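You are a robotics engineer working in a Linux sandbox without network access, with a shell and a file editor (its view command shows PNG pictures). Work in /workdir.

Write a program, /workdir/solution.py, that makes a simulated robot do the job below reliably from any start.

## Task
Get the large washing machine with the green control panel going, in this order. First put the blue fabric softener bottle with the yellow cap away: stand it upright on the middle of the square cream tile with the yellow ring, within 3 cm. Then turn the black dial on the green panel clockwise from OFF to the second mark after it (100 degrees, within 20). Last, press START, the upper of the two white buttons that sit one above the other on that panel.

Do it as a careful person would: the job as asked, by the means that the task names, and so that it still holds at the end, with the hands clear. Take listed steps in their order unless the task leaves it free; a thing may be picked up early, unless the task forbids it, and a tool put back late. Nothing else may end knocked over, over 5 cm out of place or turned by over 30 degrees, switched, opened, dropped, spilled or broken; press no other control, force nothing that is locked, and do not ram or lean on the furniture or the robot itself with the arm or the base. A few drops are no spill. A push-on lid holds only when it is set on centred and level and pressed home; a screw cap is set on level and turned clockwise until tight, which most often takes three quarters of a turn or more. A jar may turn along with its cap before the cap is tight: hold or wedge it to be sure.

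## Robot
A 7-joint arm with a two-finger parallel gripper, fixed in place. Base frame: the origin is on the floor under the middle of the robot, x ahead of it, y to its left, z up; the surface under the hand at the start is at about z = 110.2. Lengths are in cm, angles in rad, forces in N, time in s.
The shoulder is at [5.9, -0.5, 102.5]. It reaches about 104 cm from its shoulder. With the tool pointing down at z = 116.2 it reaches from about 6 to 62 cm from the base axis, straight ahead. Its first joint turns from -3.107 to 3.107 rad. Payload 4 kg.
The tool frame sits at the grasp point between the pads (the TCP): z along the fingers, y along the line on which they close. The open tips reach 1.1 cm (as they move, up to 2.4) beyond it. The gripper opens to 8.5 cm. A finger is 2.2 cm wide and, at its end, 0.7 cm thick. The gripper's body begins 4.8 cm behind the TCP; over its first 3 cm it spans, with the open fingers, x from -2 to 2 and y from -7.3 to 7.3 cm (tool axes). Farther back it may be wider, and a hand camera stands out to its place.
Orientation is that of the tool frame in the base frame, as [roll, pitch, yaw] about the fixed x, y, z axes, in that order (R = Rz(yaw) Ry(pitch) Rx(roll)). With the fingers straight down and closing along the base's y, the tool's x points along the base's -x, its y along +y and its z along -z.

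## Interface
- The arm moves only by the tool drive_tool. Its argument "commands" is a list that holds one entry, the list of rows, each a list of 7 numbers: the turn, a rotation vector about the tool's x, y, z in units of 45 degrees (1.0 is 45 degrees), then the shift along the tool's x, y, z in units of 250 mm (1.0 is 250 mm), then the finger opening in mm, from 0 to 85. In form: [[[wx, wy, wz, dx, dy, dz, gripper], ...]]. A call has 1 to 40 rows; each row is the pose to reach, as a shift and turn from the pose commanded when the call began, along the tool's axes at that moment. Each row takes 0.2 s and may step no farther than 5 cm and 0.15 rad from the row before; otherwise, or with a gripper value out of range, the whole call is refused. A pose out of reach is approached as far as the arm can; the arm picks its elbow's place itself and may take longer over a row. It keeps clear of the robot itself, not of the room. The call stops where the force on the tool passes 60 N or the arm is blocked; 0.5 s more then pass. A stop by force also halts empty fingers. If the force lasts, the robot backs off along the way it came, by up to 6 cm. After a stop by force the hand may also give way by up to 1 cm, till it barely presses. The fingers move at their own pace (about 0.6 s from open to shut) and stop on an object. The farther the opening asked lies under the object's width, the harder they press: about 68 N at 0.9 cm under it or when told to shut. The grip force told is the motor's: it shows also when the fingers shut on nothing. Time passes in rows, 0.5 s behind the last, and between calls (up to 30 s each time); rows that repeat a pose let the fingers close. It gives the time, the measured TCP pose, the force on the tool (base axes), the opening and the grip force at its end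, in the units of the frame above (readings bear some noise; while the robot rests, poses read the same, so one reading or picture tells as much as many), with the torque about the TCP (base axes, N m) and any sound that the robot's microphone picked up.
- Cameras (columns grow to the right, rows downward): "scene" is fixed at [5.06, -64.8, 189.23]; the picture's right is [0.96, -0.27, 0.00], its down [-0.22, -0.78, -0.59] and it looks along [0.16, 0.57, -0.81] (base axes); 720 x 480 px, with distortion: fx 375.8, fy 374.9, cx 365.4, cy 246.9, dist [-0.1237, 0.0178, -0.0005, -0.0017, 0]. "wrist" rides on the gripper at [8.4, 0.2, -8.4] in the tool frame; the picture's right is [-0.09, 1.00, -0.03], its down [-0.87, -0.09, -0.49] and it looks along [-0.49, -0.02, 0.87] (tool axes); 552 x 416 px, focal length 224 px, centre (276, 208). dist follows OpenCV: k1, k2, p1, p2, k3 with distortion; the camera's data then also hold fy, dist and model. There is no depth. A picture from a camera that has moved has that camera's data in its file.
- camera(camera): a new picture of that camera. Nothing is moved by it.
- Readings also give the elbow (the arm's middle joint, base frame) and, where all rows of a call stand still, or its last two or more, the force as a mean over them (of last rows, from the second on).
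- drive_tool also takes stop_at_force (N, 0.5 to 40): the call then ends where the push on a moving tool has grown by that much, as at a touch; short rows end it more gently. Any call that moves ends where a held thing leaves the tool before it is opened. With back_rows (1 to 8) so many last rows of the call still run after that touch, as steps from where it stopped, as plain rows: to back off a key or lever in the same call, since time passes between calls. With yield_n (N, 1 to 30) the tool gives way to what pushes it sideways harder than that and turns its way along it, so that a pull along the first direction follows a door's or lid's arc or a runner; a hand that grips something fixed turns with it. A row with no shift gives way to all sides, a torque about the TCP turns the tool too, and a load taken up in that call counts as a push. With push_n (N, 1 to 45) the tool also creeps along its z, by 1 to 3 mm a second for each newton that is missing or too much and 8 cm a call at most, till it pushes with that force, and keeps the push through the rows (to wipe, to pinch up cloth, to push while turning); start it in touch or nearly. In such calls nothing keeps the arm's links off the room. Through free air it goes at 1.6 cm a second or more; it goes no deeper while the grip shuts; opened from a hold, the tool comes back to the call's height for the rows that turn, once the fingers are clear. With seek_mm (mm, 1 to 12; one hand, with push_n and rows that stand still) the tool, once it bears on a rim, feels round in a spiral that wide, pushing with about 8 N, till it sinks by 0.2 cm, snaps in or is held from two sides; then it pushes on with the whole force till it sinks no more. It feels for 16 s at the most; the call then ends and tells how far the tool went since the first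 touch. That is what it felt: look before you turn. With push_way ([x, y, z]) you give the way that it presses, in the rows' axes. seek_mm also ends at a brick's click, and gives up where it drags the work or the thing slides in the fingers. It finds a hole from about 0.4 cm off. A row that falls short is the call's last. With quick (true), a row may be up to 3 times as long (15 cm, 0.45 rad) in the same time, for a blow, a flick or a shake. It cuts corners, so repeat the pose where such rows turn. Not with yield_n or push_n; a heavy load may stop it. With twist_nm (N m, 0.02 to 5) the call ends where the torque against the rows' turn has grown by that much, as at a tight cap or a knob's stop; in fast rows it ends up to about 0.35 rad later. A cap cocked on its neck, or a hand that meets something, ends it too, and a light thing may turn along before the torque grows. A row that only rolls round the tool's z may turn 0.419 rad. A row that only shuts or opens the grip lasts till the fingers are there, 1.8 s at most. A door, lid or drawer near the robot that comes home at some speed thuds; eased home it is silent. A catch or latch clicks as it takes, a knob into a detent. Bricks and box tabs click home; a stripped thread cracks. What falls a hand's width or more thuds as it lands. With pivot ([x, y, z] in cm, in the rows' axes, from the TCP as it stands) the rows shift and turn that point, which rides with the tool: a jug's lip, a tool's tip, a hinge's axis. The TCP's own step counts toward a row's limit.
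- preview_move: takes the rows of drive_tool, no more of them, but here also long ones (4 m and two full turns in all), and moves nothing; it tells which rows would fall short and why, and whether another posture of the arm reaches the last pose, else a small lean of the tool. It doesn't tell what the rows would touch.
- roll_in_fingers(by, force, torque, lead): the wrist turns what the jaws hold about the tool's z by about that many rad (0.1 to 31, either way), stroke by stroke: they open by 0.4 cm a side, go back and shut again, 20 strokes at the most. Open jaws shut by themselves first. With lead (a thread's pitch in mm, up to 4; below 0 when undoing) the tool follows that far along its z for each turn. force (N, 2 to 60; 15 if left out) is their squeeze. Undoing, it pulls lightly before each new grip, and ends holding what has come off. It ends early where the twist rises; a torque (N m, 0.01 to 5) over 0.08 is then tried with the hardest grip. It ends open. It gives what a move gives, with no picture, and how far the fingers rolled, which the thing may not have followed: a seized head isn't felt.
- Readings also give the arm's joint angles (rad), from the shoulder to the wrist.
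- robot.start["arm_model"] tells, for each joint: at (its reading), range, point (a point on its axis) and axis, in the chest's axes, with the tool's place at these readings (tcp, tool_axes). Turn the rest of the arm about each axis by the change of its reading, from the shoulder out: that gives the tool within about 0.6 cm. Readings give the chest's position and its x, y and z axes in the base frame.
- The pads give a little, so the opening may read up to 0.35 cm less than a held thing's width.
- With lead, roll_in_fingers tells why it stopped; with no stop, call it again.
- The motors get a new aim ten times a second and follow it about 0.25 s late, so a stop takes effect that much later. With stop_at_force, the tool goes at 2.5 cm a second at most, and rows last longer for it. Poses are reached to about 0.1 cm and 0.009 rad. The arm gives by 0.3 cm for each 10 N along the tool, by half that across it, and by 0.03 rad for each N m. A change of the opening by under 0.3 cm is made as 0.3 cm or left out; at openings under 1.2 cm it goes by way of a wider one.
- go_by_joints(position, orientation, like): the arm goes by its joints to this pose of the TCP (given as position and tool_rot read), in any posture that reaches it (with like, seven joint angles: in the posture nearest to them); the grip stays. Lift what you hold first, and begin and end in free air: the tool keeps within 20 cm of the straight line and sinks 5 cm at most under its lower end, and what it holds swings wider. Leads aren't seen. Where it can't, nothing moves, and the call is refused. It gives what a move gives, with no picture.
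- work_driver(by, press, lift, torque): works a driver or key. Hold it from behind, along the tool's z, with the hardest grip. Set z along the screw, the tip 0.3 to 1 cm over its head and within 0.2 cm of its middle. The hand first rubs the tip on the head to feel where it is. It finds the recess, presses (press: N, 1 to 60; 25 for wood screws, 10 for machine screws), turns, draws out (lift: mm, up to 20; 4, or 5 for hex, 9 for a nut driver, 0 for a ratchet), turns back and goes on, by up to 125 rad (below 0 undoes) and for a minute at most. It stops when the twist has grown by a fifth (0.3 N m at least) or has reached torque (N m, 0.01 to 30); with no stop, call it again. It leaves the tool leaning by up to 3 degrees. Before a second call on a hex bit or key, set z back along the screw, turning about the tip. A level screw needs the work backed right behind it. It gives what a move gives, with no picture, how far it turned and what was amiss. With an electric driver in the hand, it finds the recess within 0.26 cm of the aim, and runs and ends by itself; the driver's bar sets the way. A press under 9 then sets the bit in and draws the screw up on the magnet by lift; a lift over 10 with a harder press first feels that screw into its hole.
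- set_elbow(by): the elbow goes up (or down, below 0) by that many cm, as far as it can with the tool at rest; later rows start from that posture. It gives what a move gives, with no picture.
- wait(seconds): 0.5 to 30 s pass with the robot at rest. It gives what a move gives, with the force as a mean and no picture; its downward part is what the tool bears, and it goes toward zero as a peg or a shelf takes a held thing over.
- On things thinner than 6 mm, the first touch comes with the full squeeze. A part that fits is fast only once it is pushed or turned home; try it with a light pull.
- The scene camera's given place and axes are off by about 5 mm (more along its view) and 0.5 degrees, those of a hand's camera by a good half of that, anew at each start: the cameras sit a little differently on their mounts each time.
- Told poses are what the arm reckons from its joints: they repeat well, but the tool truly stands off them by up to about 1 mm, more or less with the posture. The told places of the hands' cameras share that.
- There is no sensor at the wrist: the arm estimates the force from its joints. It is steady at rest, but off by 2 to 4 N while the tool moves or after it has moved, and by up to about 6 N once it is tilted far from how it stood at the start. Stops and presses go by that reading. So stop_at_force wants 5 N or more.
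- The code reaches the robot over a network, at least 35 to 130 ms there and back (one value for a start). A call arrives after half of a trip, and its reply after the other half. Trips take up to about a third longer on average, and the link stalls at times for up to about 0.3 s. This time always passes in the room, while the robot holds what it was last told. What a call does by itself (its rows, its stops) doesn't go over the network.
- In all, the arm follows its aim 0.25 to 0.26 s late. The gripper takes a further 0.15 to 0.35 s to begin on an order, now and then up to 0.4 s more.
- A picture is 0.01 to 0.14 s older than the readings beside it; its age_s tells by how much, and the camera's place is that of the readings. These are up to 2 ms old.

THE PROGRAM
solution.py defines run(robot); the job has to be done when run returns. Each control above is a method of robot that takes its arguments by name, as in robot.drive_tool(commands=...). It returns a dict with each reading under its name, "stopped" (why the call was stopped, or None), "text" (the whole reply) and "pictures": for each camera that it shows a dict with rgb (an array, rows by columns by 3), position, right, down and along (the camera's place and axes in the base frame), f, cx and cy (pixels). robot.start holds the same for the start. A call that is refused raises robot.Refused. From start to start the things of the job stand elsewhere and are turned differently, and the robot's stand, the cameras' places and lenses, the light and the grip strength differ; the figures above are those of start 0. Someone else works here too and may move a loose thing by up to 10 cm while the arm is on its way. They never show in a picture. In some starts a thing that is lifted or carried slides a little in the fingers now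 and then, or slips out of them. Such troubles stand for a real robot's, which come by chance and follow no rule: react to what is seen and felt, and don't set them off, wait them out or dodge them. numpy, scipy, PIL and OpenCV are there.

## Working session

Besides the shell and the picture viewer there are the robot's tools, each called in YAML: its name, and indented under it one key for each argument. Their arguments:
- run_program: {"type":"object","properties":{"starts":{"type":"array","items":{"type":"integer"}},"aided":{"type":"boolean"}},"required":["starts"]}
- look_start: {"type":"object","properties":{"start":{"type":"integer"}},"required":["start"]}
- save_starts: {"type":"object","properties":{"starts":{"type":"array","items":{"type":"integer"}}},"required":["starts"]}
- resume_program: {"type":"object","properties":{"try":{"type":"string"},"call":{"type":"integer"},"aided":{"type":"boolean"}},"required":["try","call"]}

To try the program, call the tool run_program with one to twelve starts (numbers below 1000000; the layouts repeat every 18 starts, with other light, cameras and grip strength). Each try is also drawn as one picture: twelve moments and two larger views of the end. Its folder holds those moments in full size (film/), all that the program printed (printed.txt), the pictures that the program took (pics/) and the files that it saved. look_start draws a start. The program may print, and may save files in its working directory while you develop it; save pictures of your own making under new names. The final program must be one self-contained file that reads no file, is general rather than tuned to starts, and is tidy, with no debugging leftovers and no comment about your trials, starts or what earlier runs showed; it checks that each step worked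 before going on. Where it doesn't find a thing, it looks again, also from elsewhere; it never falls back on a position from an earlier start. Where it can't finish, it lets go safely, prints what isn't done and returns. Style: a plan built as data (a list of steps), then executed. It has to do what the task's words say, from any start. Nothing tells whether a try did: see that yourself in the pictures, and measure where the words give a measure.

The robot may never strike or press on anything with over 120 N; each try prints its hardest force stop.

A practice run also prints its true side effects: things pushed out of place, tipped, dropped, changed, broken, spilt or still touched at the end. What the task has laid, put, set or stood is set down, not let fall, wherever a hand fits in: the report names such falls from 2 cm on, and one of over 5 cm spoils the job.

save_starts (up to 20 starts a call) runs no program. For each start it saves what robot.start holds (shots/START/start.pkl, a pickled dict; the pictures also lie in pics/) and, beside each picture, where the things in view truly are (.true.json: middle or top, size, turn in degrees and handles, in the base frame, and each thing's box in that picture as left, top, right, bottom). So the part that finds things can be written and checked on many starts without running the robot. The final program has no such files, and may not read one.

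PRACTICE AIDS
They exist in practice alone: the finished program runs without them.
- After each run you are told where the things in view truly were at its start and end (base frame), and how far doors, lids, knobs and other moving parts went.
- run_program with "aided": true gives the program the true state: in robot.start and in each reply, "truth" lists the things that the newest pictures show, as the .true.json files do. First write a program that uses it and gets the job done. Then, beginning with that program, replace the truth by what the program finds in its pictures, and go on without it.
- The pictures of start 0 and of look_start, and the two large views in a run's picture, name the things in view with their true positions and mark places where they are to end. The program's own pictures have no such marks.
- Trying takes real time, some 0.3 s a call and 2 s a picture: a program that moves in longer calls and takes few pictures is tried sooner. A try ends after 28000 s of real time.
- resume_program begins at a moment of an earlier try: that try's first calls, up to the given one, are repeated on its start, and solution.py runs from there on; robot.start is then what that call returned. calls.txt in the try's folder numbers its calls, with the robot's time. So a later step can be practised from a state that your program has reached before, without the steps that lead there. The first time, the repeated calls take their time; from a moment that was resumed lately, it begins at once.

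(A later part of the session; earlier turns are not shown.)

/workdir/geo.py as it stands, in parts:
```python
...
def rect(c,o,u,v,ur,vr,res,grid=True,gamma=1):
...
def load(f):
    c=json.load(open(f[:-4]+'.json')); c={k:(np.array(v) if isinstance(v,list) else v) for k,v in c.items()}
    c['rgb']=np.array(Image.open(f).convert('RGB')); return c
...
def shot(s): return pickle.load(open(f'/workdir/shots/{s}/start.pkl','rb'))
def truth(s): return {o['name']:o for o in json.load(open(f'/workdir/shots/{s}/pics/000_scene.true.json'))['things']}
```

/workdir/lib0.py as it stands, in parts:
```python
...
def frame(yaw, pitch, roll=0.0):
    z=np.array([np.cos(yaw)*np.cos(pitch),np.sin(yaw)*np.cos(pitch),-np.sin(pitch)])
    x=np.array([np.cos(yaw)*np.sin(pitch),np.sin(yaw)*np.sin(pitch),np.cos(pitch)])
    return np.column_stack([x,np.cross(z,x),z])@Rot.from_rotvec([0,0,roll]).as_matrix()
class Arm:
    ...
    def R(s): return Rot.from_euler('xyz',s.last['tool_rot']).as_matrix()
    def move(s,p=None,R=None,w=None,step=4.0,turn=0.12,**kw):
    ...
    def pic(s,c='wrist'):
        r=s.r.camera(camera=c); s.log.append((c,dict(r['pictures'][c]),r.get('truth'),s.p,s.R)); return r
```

View /workdir/m.png

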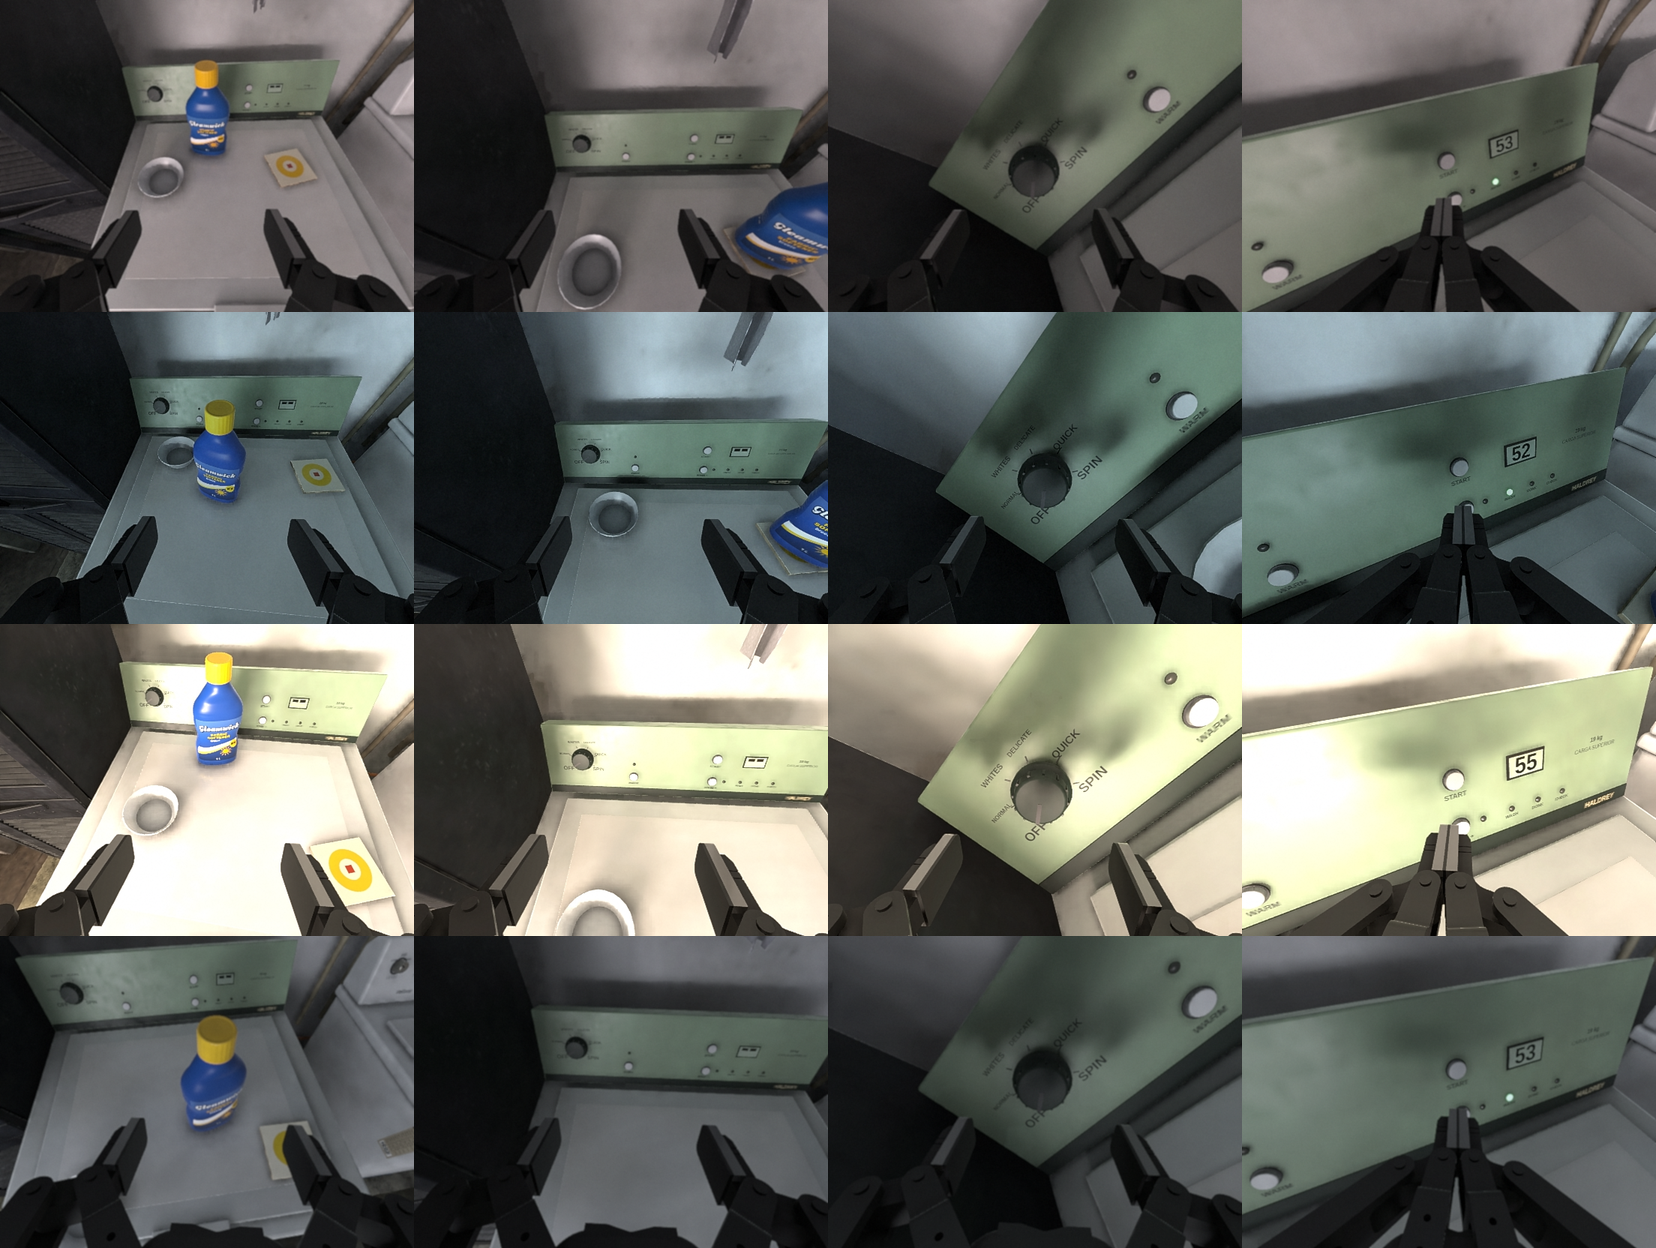

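```bash
cd /workdir; mkdir -p parts; cat > parts/a_head.py <<'E'
"""Put the softener bottle on the tile, set the washer's dial and press START.

Lengths are in cm, angles in rad and forces in N, all in the base frame.
"""
from collections import namedtuple

import cv2
import numpy as np
from scipy.ndimage import map_coordinates
from scipy.optimize import least_squares
from scipy.spatial.transform import Rotation

DEG = np.pi / 180
UP = np.array([0.0, 0.0, 1.0])

# A round thing is the hull of coaxial rims, each (place along the axis, radius). It stands out
# in one colour channel by about `contrast`, compared `band` inside and outside its outline.
# The sizes are nominal: every fit finds the scale along with the place.
Shape = namedtuple("Shape", "rims channel contrast band")
CAP = Shape(((-1.8, 2.45), (1.5, 2.45), (1.8, 2.2)), "yellow", 0.25, 0.6)
RING = Shape(((0.0, 3.8),), "yellow", 0.15, 0.7)
DIAL = Shape(((0.0, 2.8), (0.3, 2.8), (2.2, 2.25)), "dark", 0.3, 0.4)
BUTTON = Shape(((0.0, 1.0),), "white", 0.25, 0.25)

DECK_GUESS = 110.2           # where the search for the washer's top begins
CAP_HEIGHT = 24.9            # middle of the cap over the bottle's foot
BOTTLE_HALF_WIDTH = 5.6
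BOTTLE_HALF_DEPTH = 3.3
TILE_HEIGHT = 0.9
RING_HOLE = 1.9              # inner radius of the yellow ring
PANEL_FOOT = 1.7             # lower edge of the green face over the washer's top
PANEL_LEAN = 20 * DEG        # where the search for the panel's slope begins
BUTTON_HEIGHT = 0.65


def unit(vector):
    return vector / np.linalg.norm(vector, axis=-1, keepdims=True)


def level(heading):
    return np.array([np.cos(heading), np.sin(heading), 0.0])


def heading_of(vector):
    return np.arctan2(vector[1], vector[0])


def apart(a, b):
    """Distance of two points as seen from above."""
    return np.linalg.norm((a - b)[..., :2], axis=-1)


def grid(origin, axis_a, steps_a, axis_b, steps_b):
    return origin + steps_a[:, None, None] * axis_a + steps_b[None, :, None] * axis_b


def level_grid(middle, reach, step):
    steps = np.arange(-reach, reach + step / 2, step)
    return grid(middle, level(0), steps, level(np.pi / 2), steps)


E
cat > parts/b_see.py <<'E'
# ------------------------------------------------------------------------------------ seeing

class View:
    """One picture with its camera's geometry and white-balanced colour channels."""

    def __init__(self, camera, picture):
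        self.camera = camera
        self.origin = np.array(picture["position"], float)
        self.axes = np.column_stack([picture[key] for key in ("right", "down", "along")])
        self.focal = np.array([picture["f"], picture.get("fy", picture["f"])])
        self.centre = np.array([picture["cx"], picture["cy"]])
        self.distortion = np.array(picture.get("dist", np.zeros(5)), float)
        rgb = cv2.GaussianBlur(np.asarray(picture["rgb"], np.float32), (0, 0), 0.6)
        light = rgb.mean(axis=2)
        bright = rgb[light >= np.median(light)] + 1
        cast = np.median(bright / bright.mean(axis=1, keepdims=True), axis=0)
        red, green, blue = np.moveaxis(rgb / cast, 2, 0)
        self.channels = {
            "yellow": np.maximum(np.minimum(red, 1.4 * green) - blue, 0) / (red + blue + 20),
            "blue": (blue - red) / (red + blue + 20),
            "green": (green - (red + blue) / 2) / (green + 20),
            "dark": -np.log(light + 10),
            "white": np.log((red + blue) / 2 + 10),
        }

    def sample(self, channel, points):
        """The channel where these points appear; NaN outside the picture."""
        local = (points - self.origin) @ self.axes
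        depth = np.maximum(local[..., 2], 1e-3)
        x, y = local[..., 0] / depth, local[..., 1] / depth
        k1, k2, p1, p2, k3 = self.distortion
        r2 = np.minimum(x * x + y * y, 4.0)
        gain = 1 + r2 * (k1 + r2 * (k2 + r2 * k3))
        column = self.focal[0] * (x * gain + 2 * p1 * x * y + p2 * (r2 + 2 * x * x))
        row = self.focal[1] * (y * gain + 2 * p2 * x * y + p1 * (r2 + 2 * y * y))
        values = map_coordinates(self.channels[channel],
                                 [row + self.centre[1], column + self.centre[0]],
                                 order=1, cval=np.nan)
        return np.where(r2 < 4.0, values, np.nan)

    def across(self, points):
        """Two directions at right angles to the line of sight to each point."""
        sight = unit(points - self.origin)
        right = unit(np.cross(self.axes[:, 1], sight))
        return right, np.cross(sight, right)


def outline(view, shape, axis, centres, count):
    """Points of the shape's silhouette at each centre, and the outward direction at each."""
    right, down = view.across(centres[..., None, :])
    angles = (np.arange(count)[:, None] + 0.5) * 2 * np.pi / count
    outward = np.cos(angles) * right + np.sin(angles) * down
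    along = (outward @ axis)[..., None]
    places, radii = np.array(shape.rims).T
    rim = np.argmax(along * places + np.sqrt(np.maximum(1 - along ** 2, 0)) * radii, axis=-1)
    offsets = places[rim, None] * axis + radii[rim, None] * unit(outward - along * axis + 1e-9)
    return centres[..., None, :] + offsets, outward


def match(view, shape, axis, centres):
    """How much of the shape's outline shows at each centre, from -1 to 1."""
    points, outward = outline(view, shape, axis, centres, 20)
    step = (view.sample(shape.channel, points - shape.band * outward)
            - view.sample(shape.channel, points + shape.band * outward))
    return np.tanh(np.nan_to_num(step) / shape.contrast).mean(axis=-1)


class Thing:
    """A round thing, with the planes of sight that graze it in the views that showed it."""

    def __init__(self, shape, centre, axis=UP):
        self.shape = shape
        self.centre = np.array(centre, float)
        self.axis = axis
        self.scale = 1.0
        self.sightings = []

    def sight(self, view, reach=2.0):
        """Traces the outline near where it is expected; tells whether it was there."""
        steps = np.arange(-reach, reach, self.shape.band / 2)
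        right, down = view.across(self.centre)
        centres = grid(self.centre, right, steps, down, steps).reshape(-1, 3)
        scores = match(view, self.shape, self.axis, centres)
        if scores.max() < 0.45:
            return False
        points, outward = outline(view, self.shape, self.axis, centres[scores.argmax()], 48)
        offsets = np.linspace(-1.5, 1.5, 61) * self.shape.band
        profiles = view.sample(self.shape.channel,
                               points[:, None] + offsets[:, None] * outward[:, None])
        falls = np.nan_to_num(profiles[:, :-12] - profiles[:, 12:])
        weights = np.maximum(falls - 0.7 * falls.max(axis=1, keepdims=True), 0) + 1e-9
        edges = points + outward * (weights @ offsets[6:-6] / weights.sum(axis=1))[:, None]
        clear = falls.max(axis=1) > 0.25 * self.shape.contrast
        if clear.sum() < 20:
            return False
        rays = unit(edges - view.origin)
        normals = unit(outward - rays * np.sum(outward * rays, axis=1, keepdims=True))
        self.sightings.append((view, normals[clear]))
        return True

    def gaps(self, centre, scale, mounts):
        """Pixels by which the shape at this place misses each traced outline."""
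        places, radii = scale * np.array(self.shape.rims).T
        for view, normals in self.sightings:
            shift, turn = mounts[view.camera] @ view.axes.T
            normals = normals + np.cross(turn, normals)
            sight = centre - view.origin - shift
            along = (normals @ self.axis)[:, None]
            extent = (along * places + np.sqrt(np.maximum(1 - along ** 2, 0)) * radii).max(axis=1)
            yield (normals @ sight + extent) * view.focal[0] / np.linalg.norm(sight)


def fit(*things):
    """Finds the things' places and sizes together with how the cameras sit on their mounts."""
    mount_spread = np.array([[0.3, 0.3 * DEG], [0.6, 0.5 * DEG]])[:, :, None]
    thing_spread = np.array([3.0, 3.0, 3.0, 0.03])
    guesses = np.array([[*thing.centre, 1.0] for thing in things])

    def unpack(x):
        mounts = dict(zip(("wrist", "scene"), x[:12].reshape(2, 2, 3) * mount_spread))
        return mounts, guesses + x[12:].reshape(-1, 4) * thing_spread

    def misfit(x):
        mounts, values = unpack(x)
        gaps = np.concatenate([gap for thing, value in zip(things, values)
                               for gap in thing.gaps(value[:3], value[3], mounts)])
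        return np.concatenate([0.6 * gaps / (1 + gaps ** 2) ** 0.25, x])

    solution = least_squares(misfit, np.zeros(12 + 4 * len(things)), ftol=1e-4, max_nfev=40)
    for thing, value in zip(things, unpack(solution.x)[1]):
        thing.centre, thing.scale = value[:3], value[3]


def find_cap(view, middle, reach):
    """The yellow cap on an upright blue bottle, near the level of `middle`, or None."""
    centres = level_grid(middle, reach, 0.5).reshape(-1, 3)
    centres = centres[view.sample("yellow", centres) > 0.25]
    if not len(centres):
        return None
    shoulder = np.array([2.5 * level(angle) - depth * UP
                         for angle in np.arange(8) * np.pi / 4 for depth in (6, 8)])
    below = centres[:, None] + shoulder
    blue = (view.sample("blue", below) > 0.25).mean(axis=1)
    hidden = (view.sample("yellow", below) > 0.25).mean(axis=1)
    points, outward = outline(view, CAP, UP, centres, 20)
    touches_blue = (view.sample("blue", points + outward) > 0.25).any(axis=1)
    filled = (view.sample("yellow", points - 1.5 * outward) > 0.2).mean(axis=1)
    scores = match(view, CAP, UP, centres) * (blue + hidden) * filled * touches_blue
    cap = Thing(CAP, centres[scores.argmax()])
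    return cap if scores.max() > 0.55 and cap.sight(view, 1.0) else None


def find_ring(view, middle, reach):
    """The middle of the tile's ring near `middle`, and the share of the ring that shows.

    What the bottle or the fingers cover counts neither for nor against a place.
    """
    step = 0.25
    points = level_grid(middle, reach + 5, step)
    yellow = view.sample("yellow", points)
    dark = view.sample("dark", points)
    covered = (np.isnan(yellow) | (dark > -np.log(32))).astype(np.uint8)
    blue = cv2.morphologyEx((view.sample("blue", points) > 0.25).astype(np.uint8),
                            cv2.MORPH_CLOSE, np.ones((15, 15), np.uint8))
    for contour in cv2.findContours(blue, cv2.RETR_EXTERNAL, cv2.CHAIN_APPROX_SIMPLE)[0]:
        cv2.fillConvexPoly(covered, cv2.convexHull(contour), 1)
    painted = np.clip((np.nan_to_num(yellow) - 0.15) / 0.1, 0, 1) * (1 - covered)
    plain = 1.0 - covered - painted
    radius = apart(level_grid(np.zeros(3), 5.5, step), np.zeros(3))
    outer = RING.rims[0][1]
    ring = ((radius > RING_HOLE) & (radius < outer)).astype(np.float32)
    beside = (abs(radius - outer - 0.9) < 0.6) | (abs(radius - RING_HOLE + 0.6) < 0.3)
    scores = (cv2.filter2D(painted, -1, ring - 1.5 * beside.astype(np.float32))
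              - 0.3 * cv2.filter2D(plain.astype(np.float32), -1, ring)) / ring.sum()
    best = np.unravel_index(scores.argmax(), scores.shape)
    return points[best], scores[best]


def find_panel(view, foot):
    """The green face's lower edge: its point nearest to `foot`, and the heading square to it."""
    step = 0.5
    points = level_grid(foot, 120, step)
    dark = view.sample("dark", points)
    green = np.clip(np.nan_to_num(view.sample("green", points)) / 0.08, 0.2, 1)
    middle = (len(points) - 1) / 2
    found = []
    for heading in np.arange(-100, 100, 0.5) * DEG:
        c, s = np.cos(heading), np.sin(heading)
        # Rows run from 55 to 115 cm ahead, columns from 60 cm right to 60 cm left.
        warp = np.array([[c, s, middle + (55 * s - 60 * c) / step],
                         [-s, c, middle + (55 * c + 60 * s) / step]])
        shade, tint = (cv2.warpAffine(plan, warp, (240, 120),
                                      flags=cv2.INTER_LINEAR | cv2.WARP_INVERSE_MAP)
                       for plan in (dark, green))
        edge = np.tanh(np.nan_to_num(shade[:-8] - shade[2:-6]) / 0.6)
        lengths = (edge * tint[8:]).sum(axis=1) * step
        found.append((lengths.max(), heading, 55 + (lengths.argmax() + 1) * step))
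    length, heading, distance = max(found)
    return (foot + distance * level(heading), heading) if length > 8 else None


def find_controls(view, edge, heading):
    """The dial and the upper and lower of the stacked buttons on the panel, or None."""
    left = level(heading + np.pi / 2)
    upward = np.cos(PANEL_LEAN) * UP + np.sin(PANEL_LEAN) * level(heading)
    normal = np.cross(upward, left)
    step = 0.2
    face = grid(edge, left, np.arange(-60, 60, step), upward, np.arange(1, 14, step))
    coarse = face[::2, ::2].reshape(-1, 3)
    scores = match(view, DIAL, normal, coarse)
    dial = Thing(DIAL, coarse[scores.argmax()], normal)
    tops = face + BUTTON_HEIGHT * normal
    single = match(view, BUTTON, normal, tops)
    loose = cv2.dilate(single, np.ones((5, 1), np.uint8))
    heights = np.arange(face.shape[1]) * step
    stacked = abs(heights[:, None] - heights - 6.5) < 3
    pairs = np.minimum(single[:, :, None], loose[:, None, :]) * stacked
    column, upper, lower = np.unravel_index(pairs.argmax(), pairs.shape)
    controls = [dial] + [Thing(BUTTON, tops[column, row], normal) for row in (upper, lower)]
    return controls if all([control.sight(view, 1.0) for control in controls]) else None


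def fit_controls(dial, start, lower):
    """Fits the three controls and squares their axes to the plane through their feet."""
    fit(dial, start, lower)
    normal = unit(np.cross(start.centre - lower.centre,
                           dial.centre + BUTTON_HEIGHT * dial.axis - start.centre))
    if len(lower.sightings) >= 3 and abs(normal @ dial.axis) > np.cos(8 * DEG):
        dial.axis = start.axis = lower.axis = normal * np.sign(normal @ dial.axis)


E
cat parts/a_head.py parts/b_see.py > see.py
cat > t_scene.py <<'E'
from see import *
import geo, os, time
for s in sorted(map(int,os.listdir('shots'))):
    T=geo.truth(s); v=View('scene',geo.shot(s)['pictures']['scene']); t0=time.time()
    b=T['fabric softener']; cap=np.array([*b['centre'][:2],b['foot_top_z'][0]+24.9]); t=T['glazed wall tile']; tile=np.array([*t['centre'][:2],t['foot_top_z'][1]])
    c=find_cap(v,np.array([6,0,DECK_GUESS+CAP_HEIGHT]),95)
    r,sc=find_ring(v,np.array([6,0,DECK_GUESS+.9]),95)
    print(s,None if c is None else (c.centre-cap).round(1),(r-tile).round(1),round(float(sc),2),round(time.time()-t0,1),end=' | ' if s%2==0 else '\n')
E
python t_scene.py
cat > t_logs.py <<'E'
from see import *
import pickle,sys,time
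np.set_printoptions(precision=2,suppress=True,linewidth=200)
for s in [1,2,5,6,13,16,22,29,33]:
    L=pickle.load(open(f'runs/005_start{s}/log.pkl','rb'))
    def get(tag,cam='wrist',k=0):
        e=[e for e in L if e['tag']==tag and e['cam']==cam][k]; return View(cam,e['pic']),e['truth']
    v,T=get('V1'); b=T['fabric softener']; cap=np.array([*b['centre'][:2],b['foot_top_z'][0]+24.9]); t=T['glazed wall tile']; tile=np.array([*t['centre'][:2],t['foot_top_z'][1]])
    c=find_cap(v,np.array([6,0,DECK_GUESS+CAP_HEIGHT]),95); out=[]
    for a in [('V1','scene'),('V2',),('pre',),('at',)]:
        ok=c.sight(get(*a)[0],3); fit(c); out.append((int(ok),(c.centre-cap).round(1)))
    print(s,'cap',*out[-2:],round(c.scale,3),[o[0] for o in out])
    r,sc=find_ring(get('V2')[0],np.array([6,0,DECK_GUESS+.9]),95); R=Thing(RING,r); ok=[int(R.sight(get(*a)[0],3)) for a in [('V2',),('V1',),('V1','scene')]]; fit(R)
    o=[]
    for a in [('carry','scene',0),('carry','scene',1),('off',),('off2',),('off2','scene')]:
        r,q=find_ring(get(*a)[0],R.centre,12); o.append('%.1f/%.2f'%(apart(r,tile),q))
    print('   tile',ok,R.centre-tile,round(R.scale,3),round(float(sc),2),*o)
    t0=time.time(); v,_=get('P1'); T=L[-1]['truth']; ax=np.array(T['large washer cycle dial']['axis'])
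    tr=np.array([T['large washer cycle dial']['pivot'],T['large washer start button']['handles'][0],T['large washer extra rinse button']['handles'][0]])
    e,h=find_panel(v,np.array([6,0,c.centre[2]-CAP_HEIGHT+PANEL_FOOT])); C=find_controls(v,e,h)
    print('   panel',round((h-heading_of(ax))/DEG,1),C and (np.array([x.centre for x in C])-tr).round(1).ravel(),round(time.time()-t0,1))
    if C is None: continue
    oks=[]
    for tag in ['P2','D50','D0','D-50']:
        v,_=get(tag); oks.append(''.join(str(int(x.sight(v))) for x in C)); fit_controls(*C)
    n=unit(ax); l=level(heading_of(ax)+np.pi/2); F=np.array([n,l,np.cross(n,l)])
    print('   ',*oks,'dial',F@(C[0].centre-tr[0]),round(C[0].scale,3),'axis',(F@C[0].axis)[1:]/DEG,end=' ')
    v,_=get('B1'); ok=C[1].sight(v); fit_controls(*C); print('start',int(ok),F@(C[1].centre-tr[1]),round(C[1].scale,3),round(time.time()-t0,1))
E
python t_logs.py
```

```text
0 [0.3 0.3 0. ] [0.2 0.1 0. ] 0.99 0.4 | 1 [ 2.3  3.3 -1.1] [ 1.4  1.5 -1.1] 0.95 0.2
2 [ 0.4 -1.3  0.3] [-0.3 -1.4  0.3] 0.97 0.2 | 3 [ 0.4 -0.2  0.5] [0.3 0.3 0.5] 0.99 0.1
4 [-0.5  1.4 -0.8] [-0.1  1.7 -0.8] 0.99 0.2 | 5 [ 2.7  0.2 -0.9] [ 2.2  0.4 -0.9] 0.95 0.2
6 [-1.5 -0.9  0.7] [-1.8 -0.2  0.7] 0.97 0.2 | 7 [0.6 1.3 0.4] [0.3 0.6 0.4] 0.99 0.2
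8 [0.4 1.1 0. ] [-0.1  0.6  0. ] 0.97 0.2 | 9 [ 0.1 -0.9 -1. ] [ 0.2 -0.7 -1. ] 0.99 0.1
10 [ 1.9  2.1 -0.7] [ 1.   1.2 -0.7] 0.93 0.2 | 11 [-2.4 -2.   0.3] [-2.2 -0.9  0.3] 0.97 0.2
12 [-0.7  0.4  0.6] [-0.8  0.9  0.6] 0.98 0.2 | 13 [-0.1 -0.4 -0.8] [-0.4 -0.4 -0.8] 0.98 0.2
14 [-1.4  0.4  0.4] [-0.7  0.9  0.4] 0.95 0.2 | 15 [0.2 0.8 0.7] [-0.3  1.2  0.7] 0.99 0.2
16 [ 0.   0.4 -0.1] [ 0.1  0.6 -0.1] 0.98 0.2 | 17 [-0.9 -0.4 -0.2] [-0.9  0.1 -0.2] 1.0 0.2
18 [-1.2 -0.7  0. ] [-0.5 -0.6  0. ] 0.99 0.2 | 19 [ 0.8  0.8 -1.1] [ 0.4  0.2 -1.1] 0.98 0.2
20 [-0.6 -0.3  0.3] [-0.3 -0.2  0.3] 0.96 0.1 | 21 [-0.1 -0.2  0.5] [0.3 0.  0.5] 0.97 0.2
22 [ 0.  -0.6 -0.8] [-0.1 -0.6 -0.8] 1.0 0.2 | 23 [ 1.2  1.7 -0.9] [ 1.   0.9 -0.9] 0.98 0.2
24 [-0.5 -0.4  0.7] [-0.6 -0.2  0.7] 0.98 0.2 | 25 [-1.4 -0.7  0.4] [-0.9 -0.1  0.4] 1.0 0.2
26 [0.4 0.1 0. ] [ 0.1 -0.4  0. ] 0.98 0.2 | 27 [ 1.1  0.1 -1. ] [-0.3  0.3 -1. ] 0.96 0.2
28 [ 2.4  1.1 -0.7] [ 1.  -0.3 -0.7] 0.97 0.2 | 29 [0.1 0.5 0.3] [-0.2  1.1  0.3] 0.99 0.2
30 [-0.7  0.4  0.6] [-0.5  0.9  0.6] 1.0 0.2 | 31 [ 0.4 -0.4 -0.8] [-0.1  0.1 -0.8] 1.0 0.2
32 [-0.9 -1.1  0.4] [-0.4 -0.6  0.4] 0.99 0.1 | 33 [-2.3  0.3  0.7] [-1.3  0.5  0.7] 0.96 0.2
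34 [ 1.5  0.9 -0.1] [ 0.6 -0.4 -0.1] 0.98 0.3 | 35 [ 2.1  0.1 -0.2] [ 0.8 -0.1 -0.2] 1.0 0.2
36 [-0.7 -0.7  0. ] [-0.  -0.6  0. ] 0.98 0.2 | 54 [-0.7 -0.2  0. ] [-0.5 -0.1  0. ] 0.99 0.2 | 1 cap (1, array([-0.1,  0.2, -0.2])) (1, array([ 0.5,  0.3, -0.6])) 0.993 [1, 1, 1, 1]
   tile [1, 1, 1] [ 0.17  0.03 -0.16] 0.979 0.97 1.4/0.98 1.3/0.21 16.7/0.19 0.3/0.05 1.4/0.01
   panel 0.1 [ 0.1  0.2 -0.1  0.   0.  -0.2 -0.1  0.1 -0.3] 0.4
    111 100 100 110 dial [-0.07 -0.04  0.01] 0.976 axis [-0.13  0.18] start 1 [ 0.91 -0.28 -0.28] 1.006 0.7
2 cap (1, array([0.1, 0. , 0.2])) (1, array([ 0.5,  0.2, -0.3])) 0.998 [1, 1, 1, 1]
   tile [1, 1, 1] [-0.02  0.2   0.05] 0.988 0.98 1.6/0.24 1.6/0.17 19.8/0.31 0.4/0.01 17.1/0.00
   panel -0.3 [-0.2  0.5  0.1 -0.4  0.6  0.3 -0.4  0.5  0.3] 0.4
    111 100 100 110 dial [ 0.02 -0.05  0.1 ] 0.982 axis [0.33 0.14] start 1 [ 0.36 -0.14 -0.1 ] 1.006 0.7
5 cap (1, array([ 0.4, -0.1,  0.6])) (1, array([0.9, 0. , 0.4])) 0.999 [1, 1, 1, 1]
   tile [1, 1, 1] [ 0.72 -0.52  0.1 ] 0.999 0.93 2.0/0.26 2.0/0.39 21.0/0.43 0.5/0.04 11.3/0.13
   panel -0.7 [ 0.4  0.1  0.7  0.   0.2  0.9 -0.1  0.3  0.7] 0.4
    111 100 100 100 dial [-0.4   0.18  0.43] 0.986 axis [0.63 0.13] start 1 [0.23 0.05 0.34] 0.987 0.7
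6 cap (1, array([ 0.4,  0.3, -0.2])) (1, array([ 0.8,  0.2, -0.3])) 0.996 [1, 1, 1, 1]
   tile [1, 1, 1] [ 1.18 -0.1  -1.12] 1.004 0.91 0.6/0.83 0.9/0.20 21.6/0.41 1.0/0.01 0.7/0.01
   panel 0.5 [0.6 0.4 0.1 0.6 0.5 0.  0.6 0.4 0.3] 0.4
    111 100 100 110 dial [ 0.43 -0.11  0.1 ] 0.981 axis [-0.44  0.2 ] start 1 [ 0.67 -0.28 -0.13] 1.009 0.8
13 cap (1, array([-0.1,  0.1, -0.6])) (1, array([ 0.4,  0.7, -0.9])) 0.994 [1, 1, 1, 1]
   tile [1, 1, 1] [-0.09  0.19 -0.72] 0.978 0.98 0.8/0.33 23.0/0.12 18.5/0.24 4.9/0.03 21.2/0.35
   panel -0.3 [-0.3  0.3 -0.5 -0.8  0.3 -0.7 -0.8  0.4 -0.5] 0.4
    111 100 100 110 dial [ 0.3  -0.02  0.07] 0.978 axis [0.31 0.04] start 1 [ 0.91 -0.27 -0.23] 1.004 0.7
16 cap (1, array([-0.1,  0.1,  0.5])) (1, array([0.3, 0.2, 0.1])) 0.99 [1, 0, 1, 1]
   tile [1, 1, 1] [ 0.28 -0.03  0.41] 0.985 0.98 0.3/1.00 0.5/0.14 3.4/0.03 0.4/0.01 18.6/0.00
   panel -0.3 [0.5 0.3 0.5 0.4 0.1 0.6 0.5 0.1 0.5] 0.4
    111 100 100 111 dial [-0.19 -0.09  0.03] 0.985 axis [0.77 4.42] start 1 [-0.55  0.11  0.23] 0.97 0.8
22 cap (1, array([-0.4, -0. , -0.1])) (1, array([-0.2,  0.3, -0.6])) 0.998 [1, 0, 1, 1]
   tile [1, 1, 1] [-0.36 -0.11  0.4 ] 0.987 0.99 0.6/0.94 22.7/0.07 18.9/0.38 0.6/0.04 9.7/0.00
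   panel 0.0 [-0.2 -0.  -0.3 -0.1  0.1 -0.1 -0.1  0.1 -0.3] 0.4
    111 100 100 100 dial [-0.41 -0.02 -0.05] 0.985 axis [-0.01  0.15] start 1 [ 0.28 -0.06 -0.11] 1.02 0.7
29 cap (1, array([ 0.4, -0.1, -0.5])) (1, array([ 0.9, -0.1, -0.7])) 1.0 [1, 1, 1, 1]
   tile [1, 1, 1] [ 0.35 -0.21 -0.7 ] 0.988 0.94 1.4/0.92 1.6/0.18 20.3/0.34 0.6/0.04 1.3/0.00
   panel -0.2 [ 0.4 -0.  -0.8  0.4 -0.2 -0.4  0.4 -0.2 -0.4] 0.4
    111 100 100 100 dial [ 0.27 -0.08 -0.09] 0.975 axis [0.21 0.12] start 1 [ 0.33 -0.22 -0.2 ] 0.998 0.7
33 cap (1, array([ 0.2,  0.2, -0.5])) (1, array([ 0.4,  0.1, -0.8])) 0.992 [1, 1, 1, 1]
   tile [1, 1, 1] [ 0.29  0.37 -0.77] 0.988 0.97 0.9/1.00 1.0/0.24 0.3/0.01 0.8/0.04 12.4/0.00
   panel 0.3 [-0.2  0.7 -0.3 -0.2  1.1 -0.3 -0.1  1.  -0.1] 0.4
    111 100 100 111 dial [ 0.14 -0.01 -0.05] 0.979 axis [-0.24  0.17] start 1 [ 0.1   0.03 -0.03] 0.997 0.7
```

```bash
cd /workdir; grep -n . runs/005_start22/calls.txt | sed -n 36,44p | tr '\n' ';'; cp lib0.py solution.py; sed -i "s/^        print('move'.*$/        pass/" solution.py; cat >> solution.py <<'E'
def run(robot):
    a=Arm(robot); T={o['name']:o for o in a.pic()['truth']}; T.update({o['name']:o for o in a.pic('scene')['truth']}); rad=np.radians
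    dial=T['large washer cycle dial']; ax=np.array(dial['axis']); yaw=np.arctan2(ax[1],ax[0]); D=np.array(dial['pivot']); n=frame(yaw,rad(20))[:,2]
    now=lambda k:[o['now'] for o in a.last['truth'] if k in o['name']]
    R=frame(yaw,rad(20),rad(-50)); a.move(D-n*3,R)
    a.move(D,R,step=0.25,stop_at_force=7); print('touch',round((D-a.p)@n,2),a.last['ft_force'])
    a.move(a.p-n*1.3,R); P=a.p; a.move(w=46); print('grip',round((D-a.p)@n,2),a.last['width'],a.last['finger_force'])
    for r in [10,30,36,38,40,42,44,46,48,50,54,60,80,88,90,92,94,96,98,100,110]:
        a.move(P,frame(yaw,rad(20),rad(r-50)),turn=0.1); print(r,now('dial'),a.last.get('heard',''),end='; ')
    print(a.last['width'],a.last['ft_force'])
    a.move(w=85); a.move(D-n*8); print('free',now('dial'),a.last.get('heard'))
    R=frame(yaw,rad(20)); a.move(D-n*14,R,w=0)
    B=np.array(T['large washer start button']['handles'][0])
    a.move(B-n*16,R); a.pic()
    for f in (22,22):
        a.move(B-n*3.5,R); f0=np.array(a.last['ft_force'])
        a.move(B-n*0.7,R,step=0.2,stop_at_force=f); print(round((B-a.p)@n,2),now('start'),a.last.get('heard'),(f0-a.last['ft_force'])@n,a.last['stopped'])
        a.move(B-n*16,R); print(a.last.get('heard')); a.pic(); print(robot.wait(seconds=1.5).get('heard')); a.pic()
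E
```

```text
36:36 54.0 s drive_tool;37:37 54.1 s camera;38:38 57.1 s drive_tool;39:39 57.3 s camera;40:40 60.5 s drive_tool;41:41 61.7 s drive_tool;42:42 65.1 s drive_tool;43:43 66.7 s drive_tool;44:44 68.3 s drive_tool;
```

resume_program:
  try: "runs/005_start22"
  call: 39
  aided: true

```text
start 22: the program ran to its end; ended at 112 s after 44 calls; force stops 0; side effects: none; picture: runs/006_start22/film.png
truly, at the start (base frame, cm): fabric softener middle [57.5, 53.6, 124.2], turned -35.0 degrees; glazed wall tile middle [56.9, 14.3, 111.5], turned -121.0 degrees; large washer cycle dial middle [53.9, 78.0, 120.0], turned to 0.0 degrees (shut 0.0, open 250.0); large washer start button middle [76.8, 54.1, 120.7], slid to -0.0 (shut 0.0, open 0.3)
truly, at the end (base frame, cm): fabric softener middle [56.7, 14.4, 125.1], turned -64.0 degrees; glazed wall tile middle [57.0, 14.3, 111.5], turned -121.0 degrees; large washer cycle dial middle [53.9, 78.0, 120.0], turned to 104.3 degrees (shut 0.0, open 250.0); large washer start button middle [76.8, 54.1, 120.7], slid to -0.0 (shut 0.0, open 0.3); large washer extra rinse button middle [75.2, 52.8, 115.0], slid to -0.0 (shut 0.0, open 0.3); large washer lid middle [47.8, 37.7, 110.6], turned to -0.0 degrees (shut 0.0, open 100.0); large washer temperature button middle [62.0, 67.8, 115.5], slid to -0.0 (shut 0.0, open 0.3); lid middle [56.7, 14.4, 136.8], turned -64.0 degrees; enamel dish middle [34.2, 49.8, 112.8], turned -121.0 degrees; hanging rag middle [77.8, 55.9, 156.9], its own corners [[81.1, 58.5, 142.3], [73.0, 54.6, 141.7], [73.1, 52.9, 142.7], [81.1, 57.8, 141.7]], 8% lying open
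truly, parts that move: large washer cycle dial turns from 0 (shut) to 250 (open) degrees: 0 at the start, 0 to 104.3 on the way, 104.3 at the end; large washer start button slides from 0 (shut) to 3 (open) mm: -0 at the start, -0 to 2 on the way, -0 at the end; large washer lid turns from 0 (shut) to 100 (open) degrees: -0 at the start, -0 to -0 on the way, -0 at the end; large washer temperature button slides from 0 (shut) to 3 (open) mm: -0 at the start, -0 to -0 on the way, -0 at the end; clothespin jaw turns from 0 (shut) to 14 (open) degrees: -0 at the start, -0 to -0 on the way, -0 at the end; clothespin jaw turns from 0 (shut) to 14 (open) degrees: -0 at the start, -0 to -0 on the way, -0 at the end; clothespin jaw turns from 0 (shut) to 14 (open) degrees: -0 at the start, -0 to -0 on the way, -0 at the end; large washer extra rinse button slides from 0 (shut) to 3 (open) mm: -0 at the start, -0 to -0 on the way, -0 at the end
touch 0.92 [-0.6, -2.5, 2.7]
grip 2.17 5.45 51.6
10 [9.9] ; 30 [29.5] ; 36 [35.8] ; 38 [37.6] ; 40 [39.8] ; 42 [41.2] ; 44 [43.6] ; 46 [45.5] ; 48 [47.4] ; 50 [49.2] click; 54 [52.7] ; 60 [59.1] ; 80 [78.2] ; 88 [85.4] ; 90 [87.3] ; 92 [89.0] ; 94 [90.6] ; 96 [92.3] ; 98 [94.4] ; 100 [95.7] ; 110 [104.3] click; 5.45 [-15.3, -31.1, 11.7]
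free [104.3] None
2.22 [0.18] click, click 4.565095331403833 stopped in row 14: the force on the tool changed by as much as was asked; the commanded pose now lies on the row's line, as far along as the tool got
None
None
2.18 [0.2] click, click 5.961802191425255 stopped in row 14: the force on the tool changed by as much as was asked; the commanded pose now lies on the row's line, as far along as the tool got
None
None
```

```bash
cd /workdir; python - <<'E'
from geo import *
import glob
from see import *
rows=[]
ax=np.array([0.7,0.63,-0.34]); n=unit(ax); r=-level(heading_of(ax)+np.pi/2); up=np.cross(r,n)
fs=sorted(glob.glob('runs/006_start22/pics/*wrist.png'))[-5:]
top=np.hstack([rect(load(f),[76.9,54.2,120.6],r,up,(-6,20),(-10,5),12,False) for f in fs])
A=[];B=[]
for s in [1,2,5,6,13,16,22,29,33]:
    L=pickle.load(open(f'runs/005_start{s}/log.pkl','rb')); d=L[-1]['truth']['large washer cycle dial']; n=unit(np.array(d['axis'])); r=-level(heading_of(n)+np.pi/2); up=np.cross(r,n)
    col=[]
    for tag in ['D50','D0','D-50','Dafter']:
        e=[e for e in L if e['tag']==tag][0]
        im=rect(e['pic'],np.array(d['pivot'])-2.2*n,r,up,(-3,3),(-3,3),28,False).astype(float).mean(2)
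        lo,hi=np.percentile(im[40:128,40:128],[1,99.5]); col.append(np.clip((im-lo)/(hi-lo)*230,0,255))
    A.append(np.vstack(col))
A=np.hstack(A); M=np.zeros((top.shape[0]+A.shape[0],max(top.shape[1],A.shape[1]),3),'uint8'); M[:top.shape[0],:top.shape[1]]=top; M[top.shape[0]:,:A.shape[1]]=A[...,None]
Image.fromarray(M).save('z.png')
E
```

```text
(no output)
```

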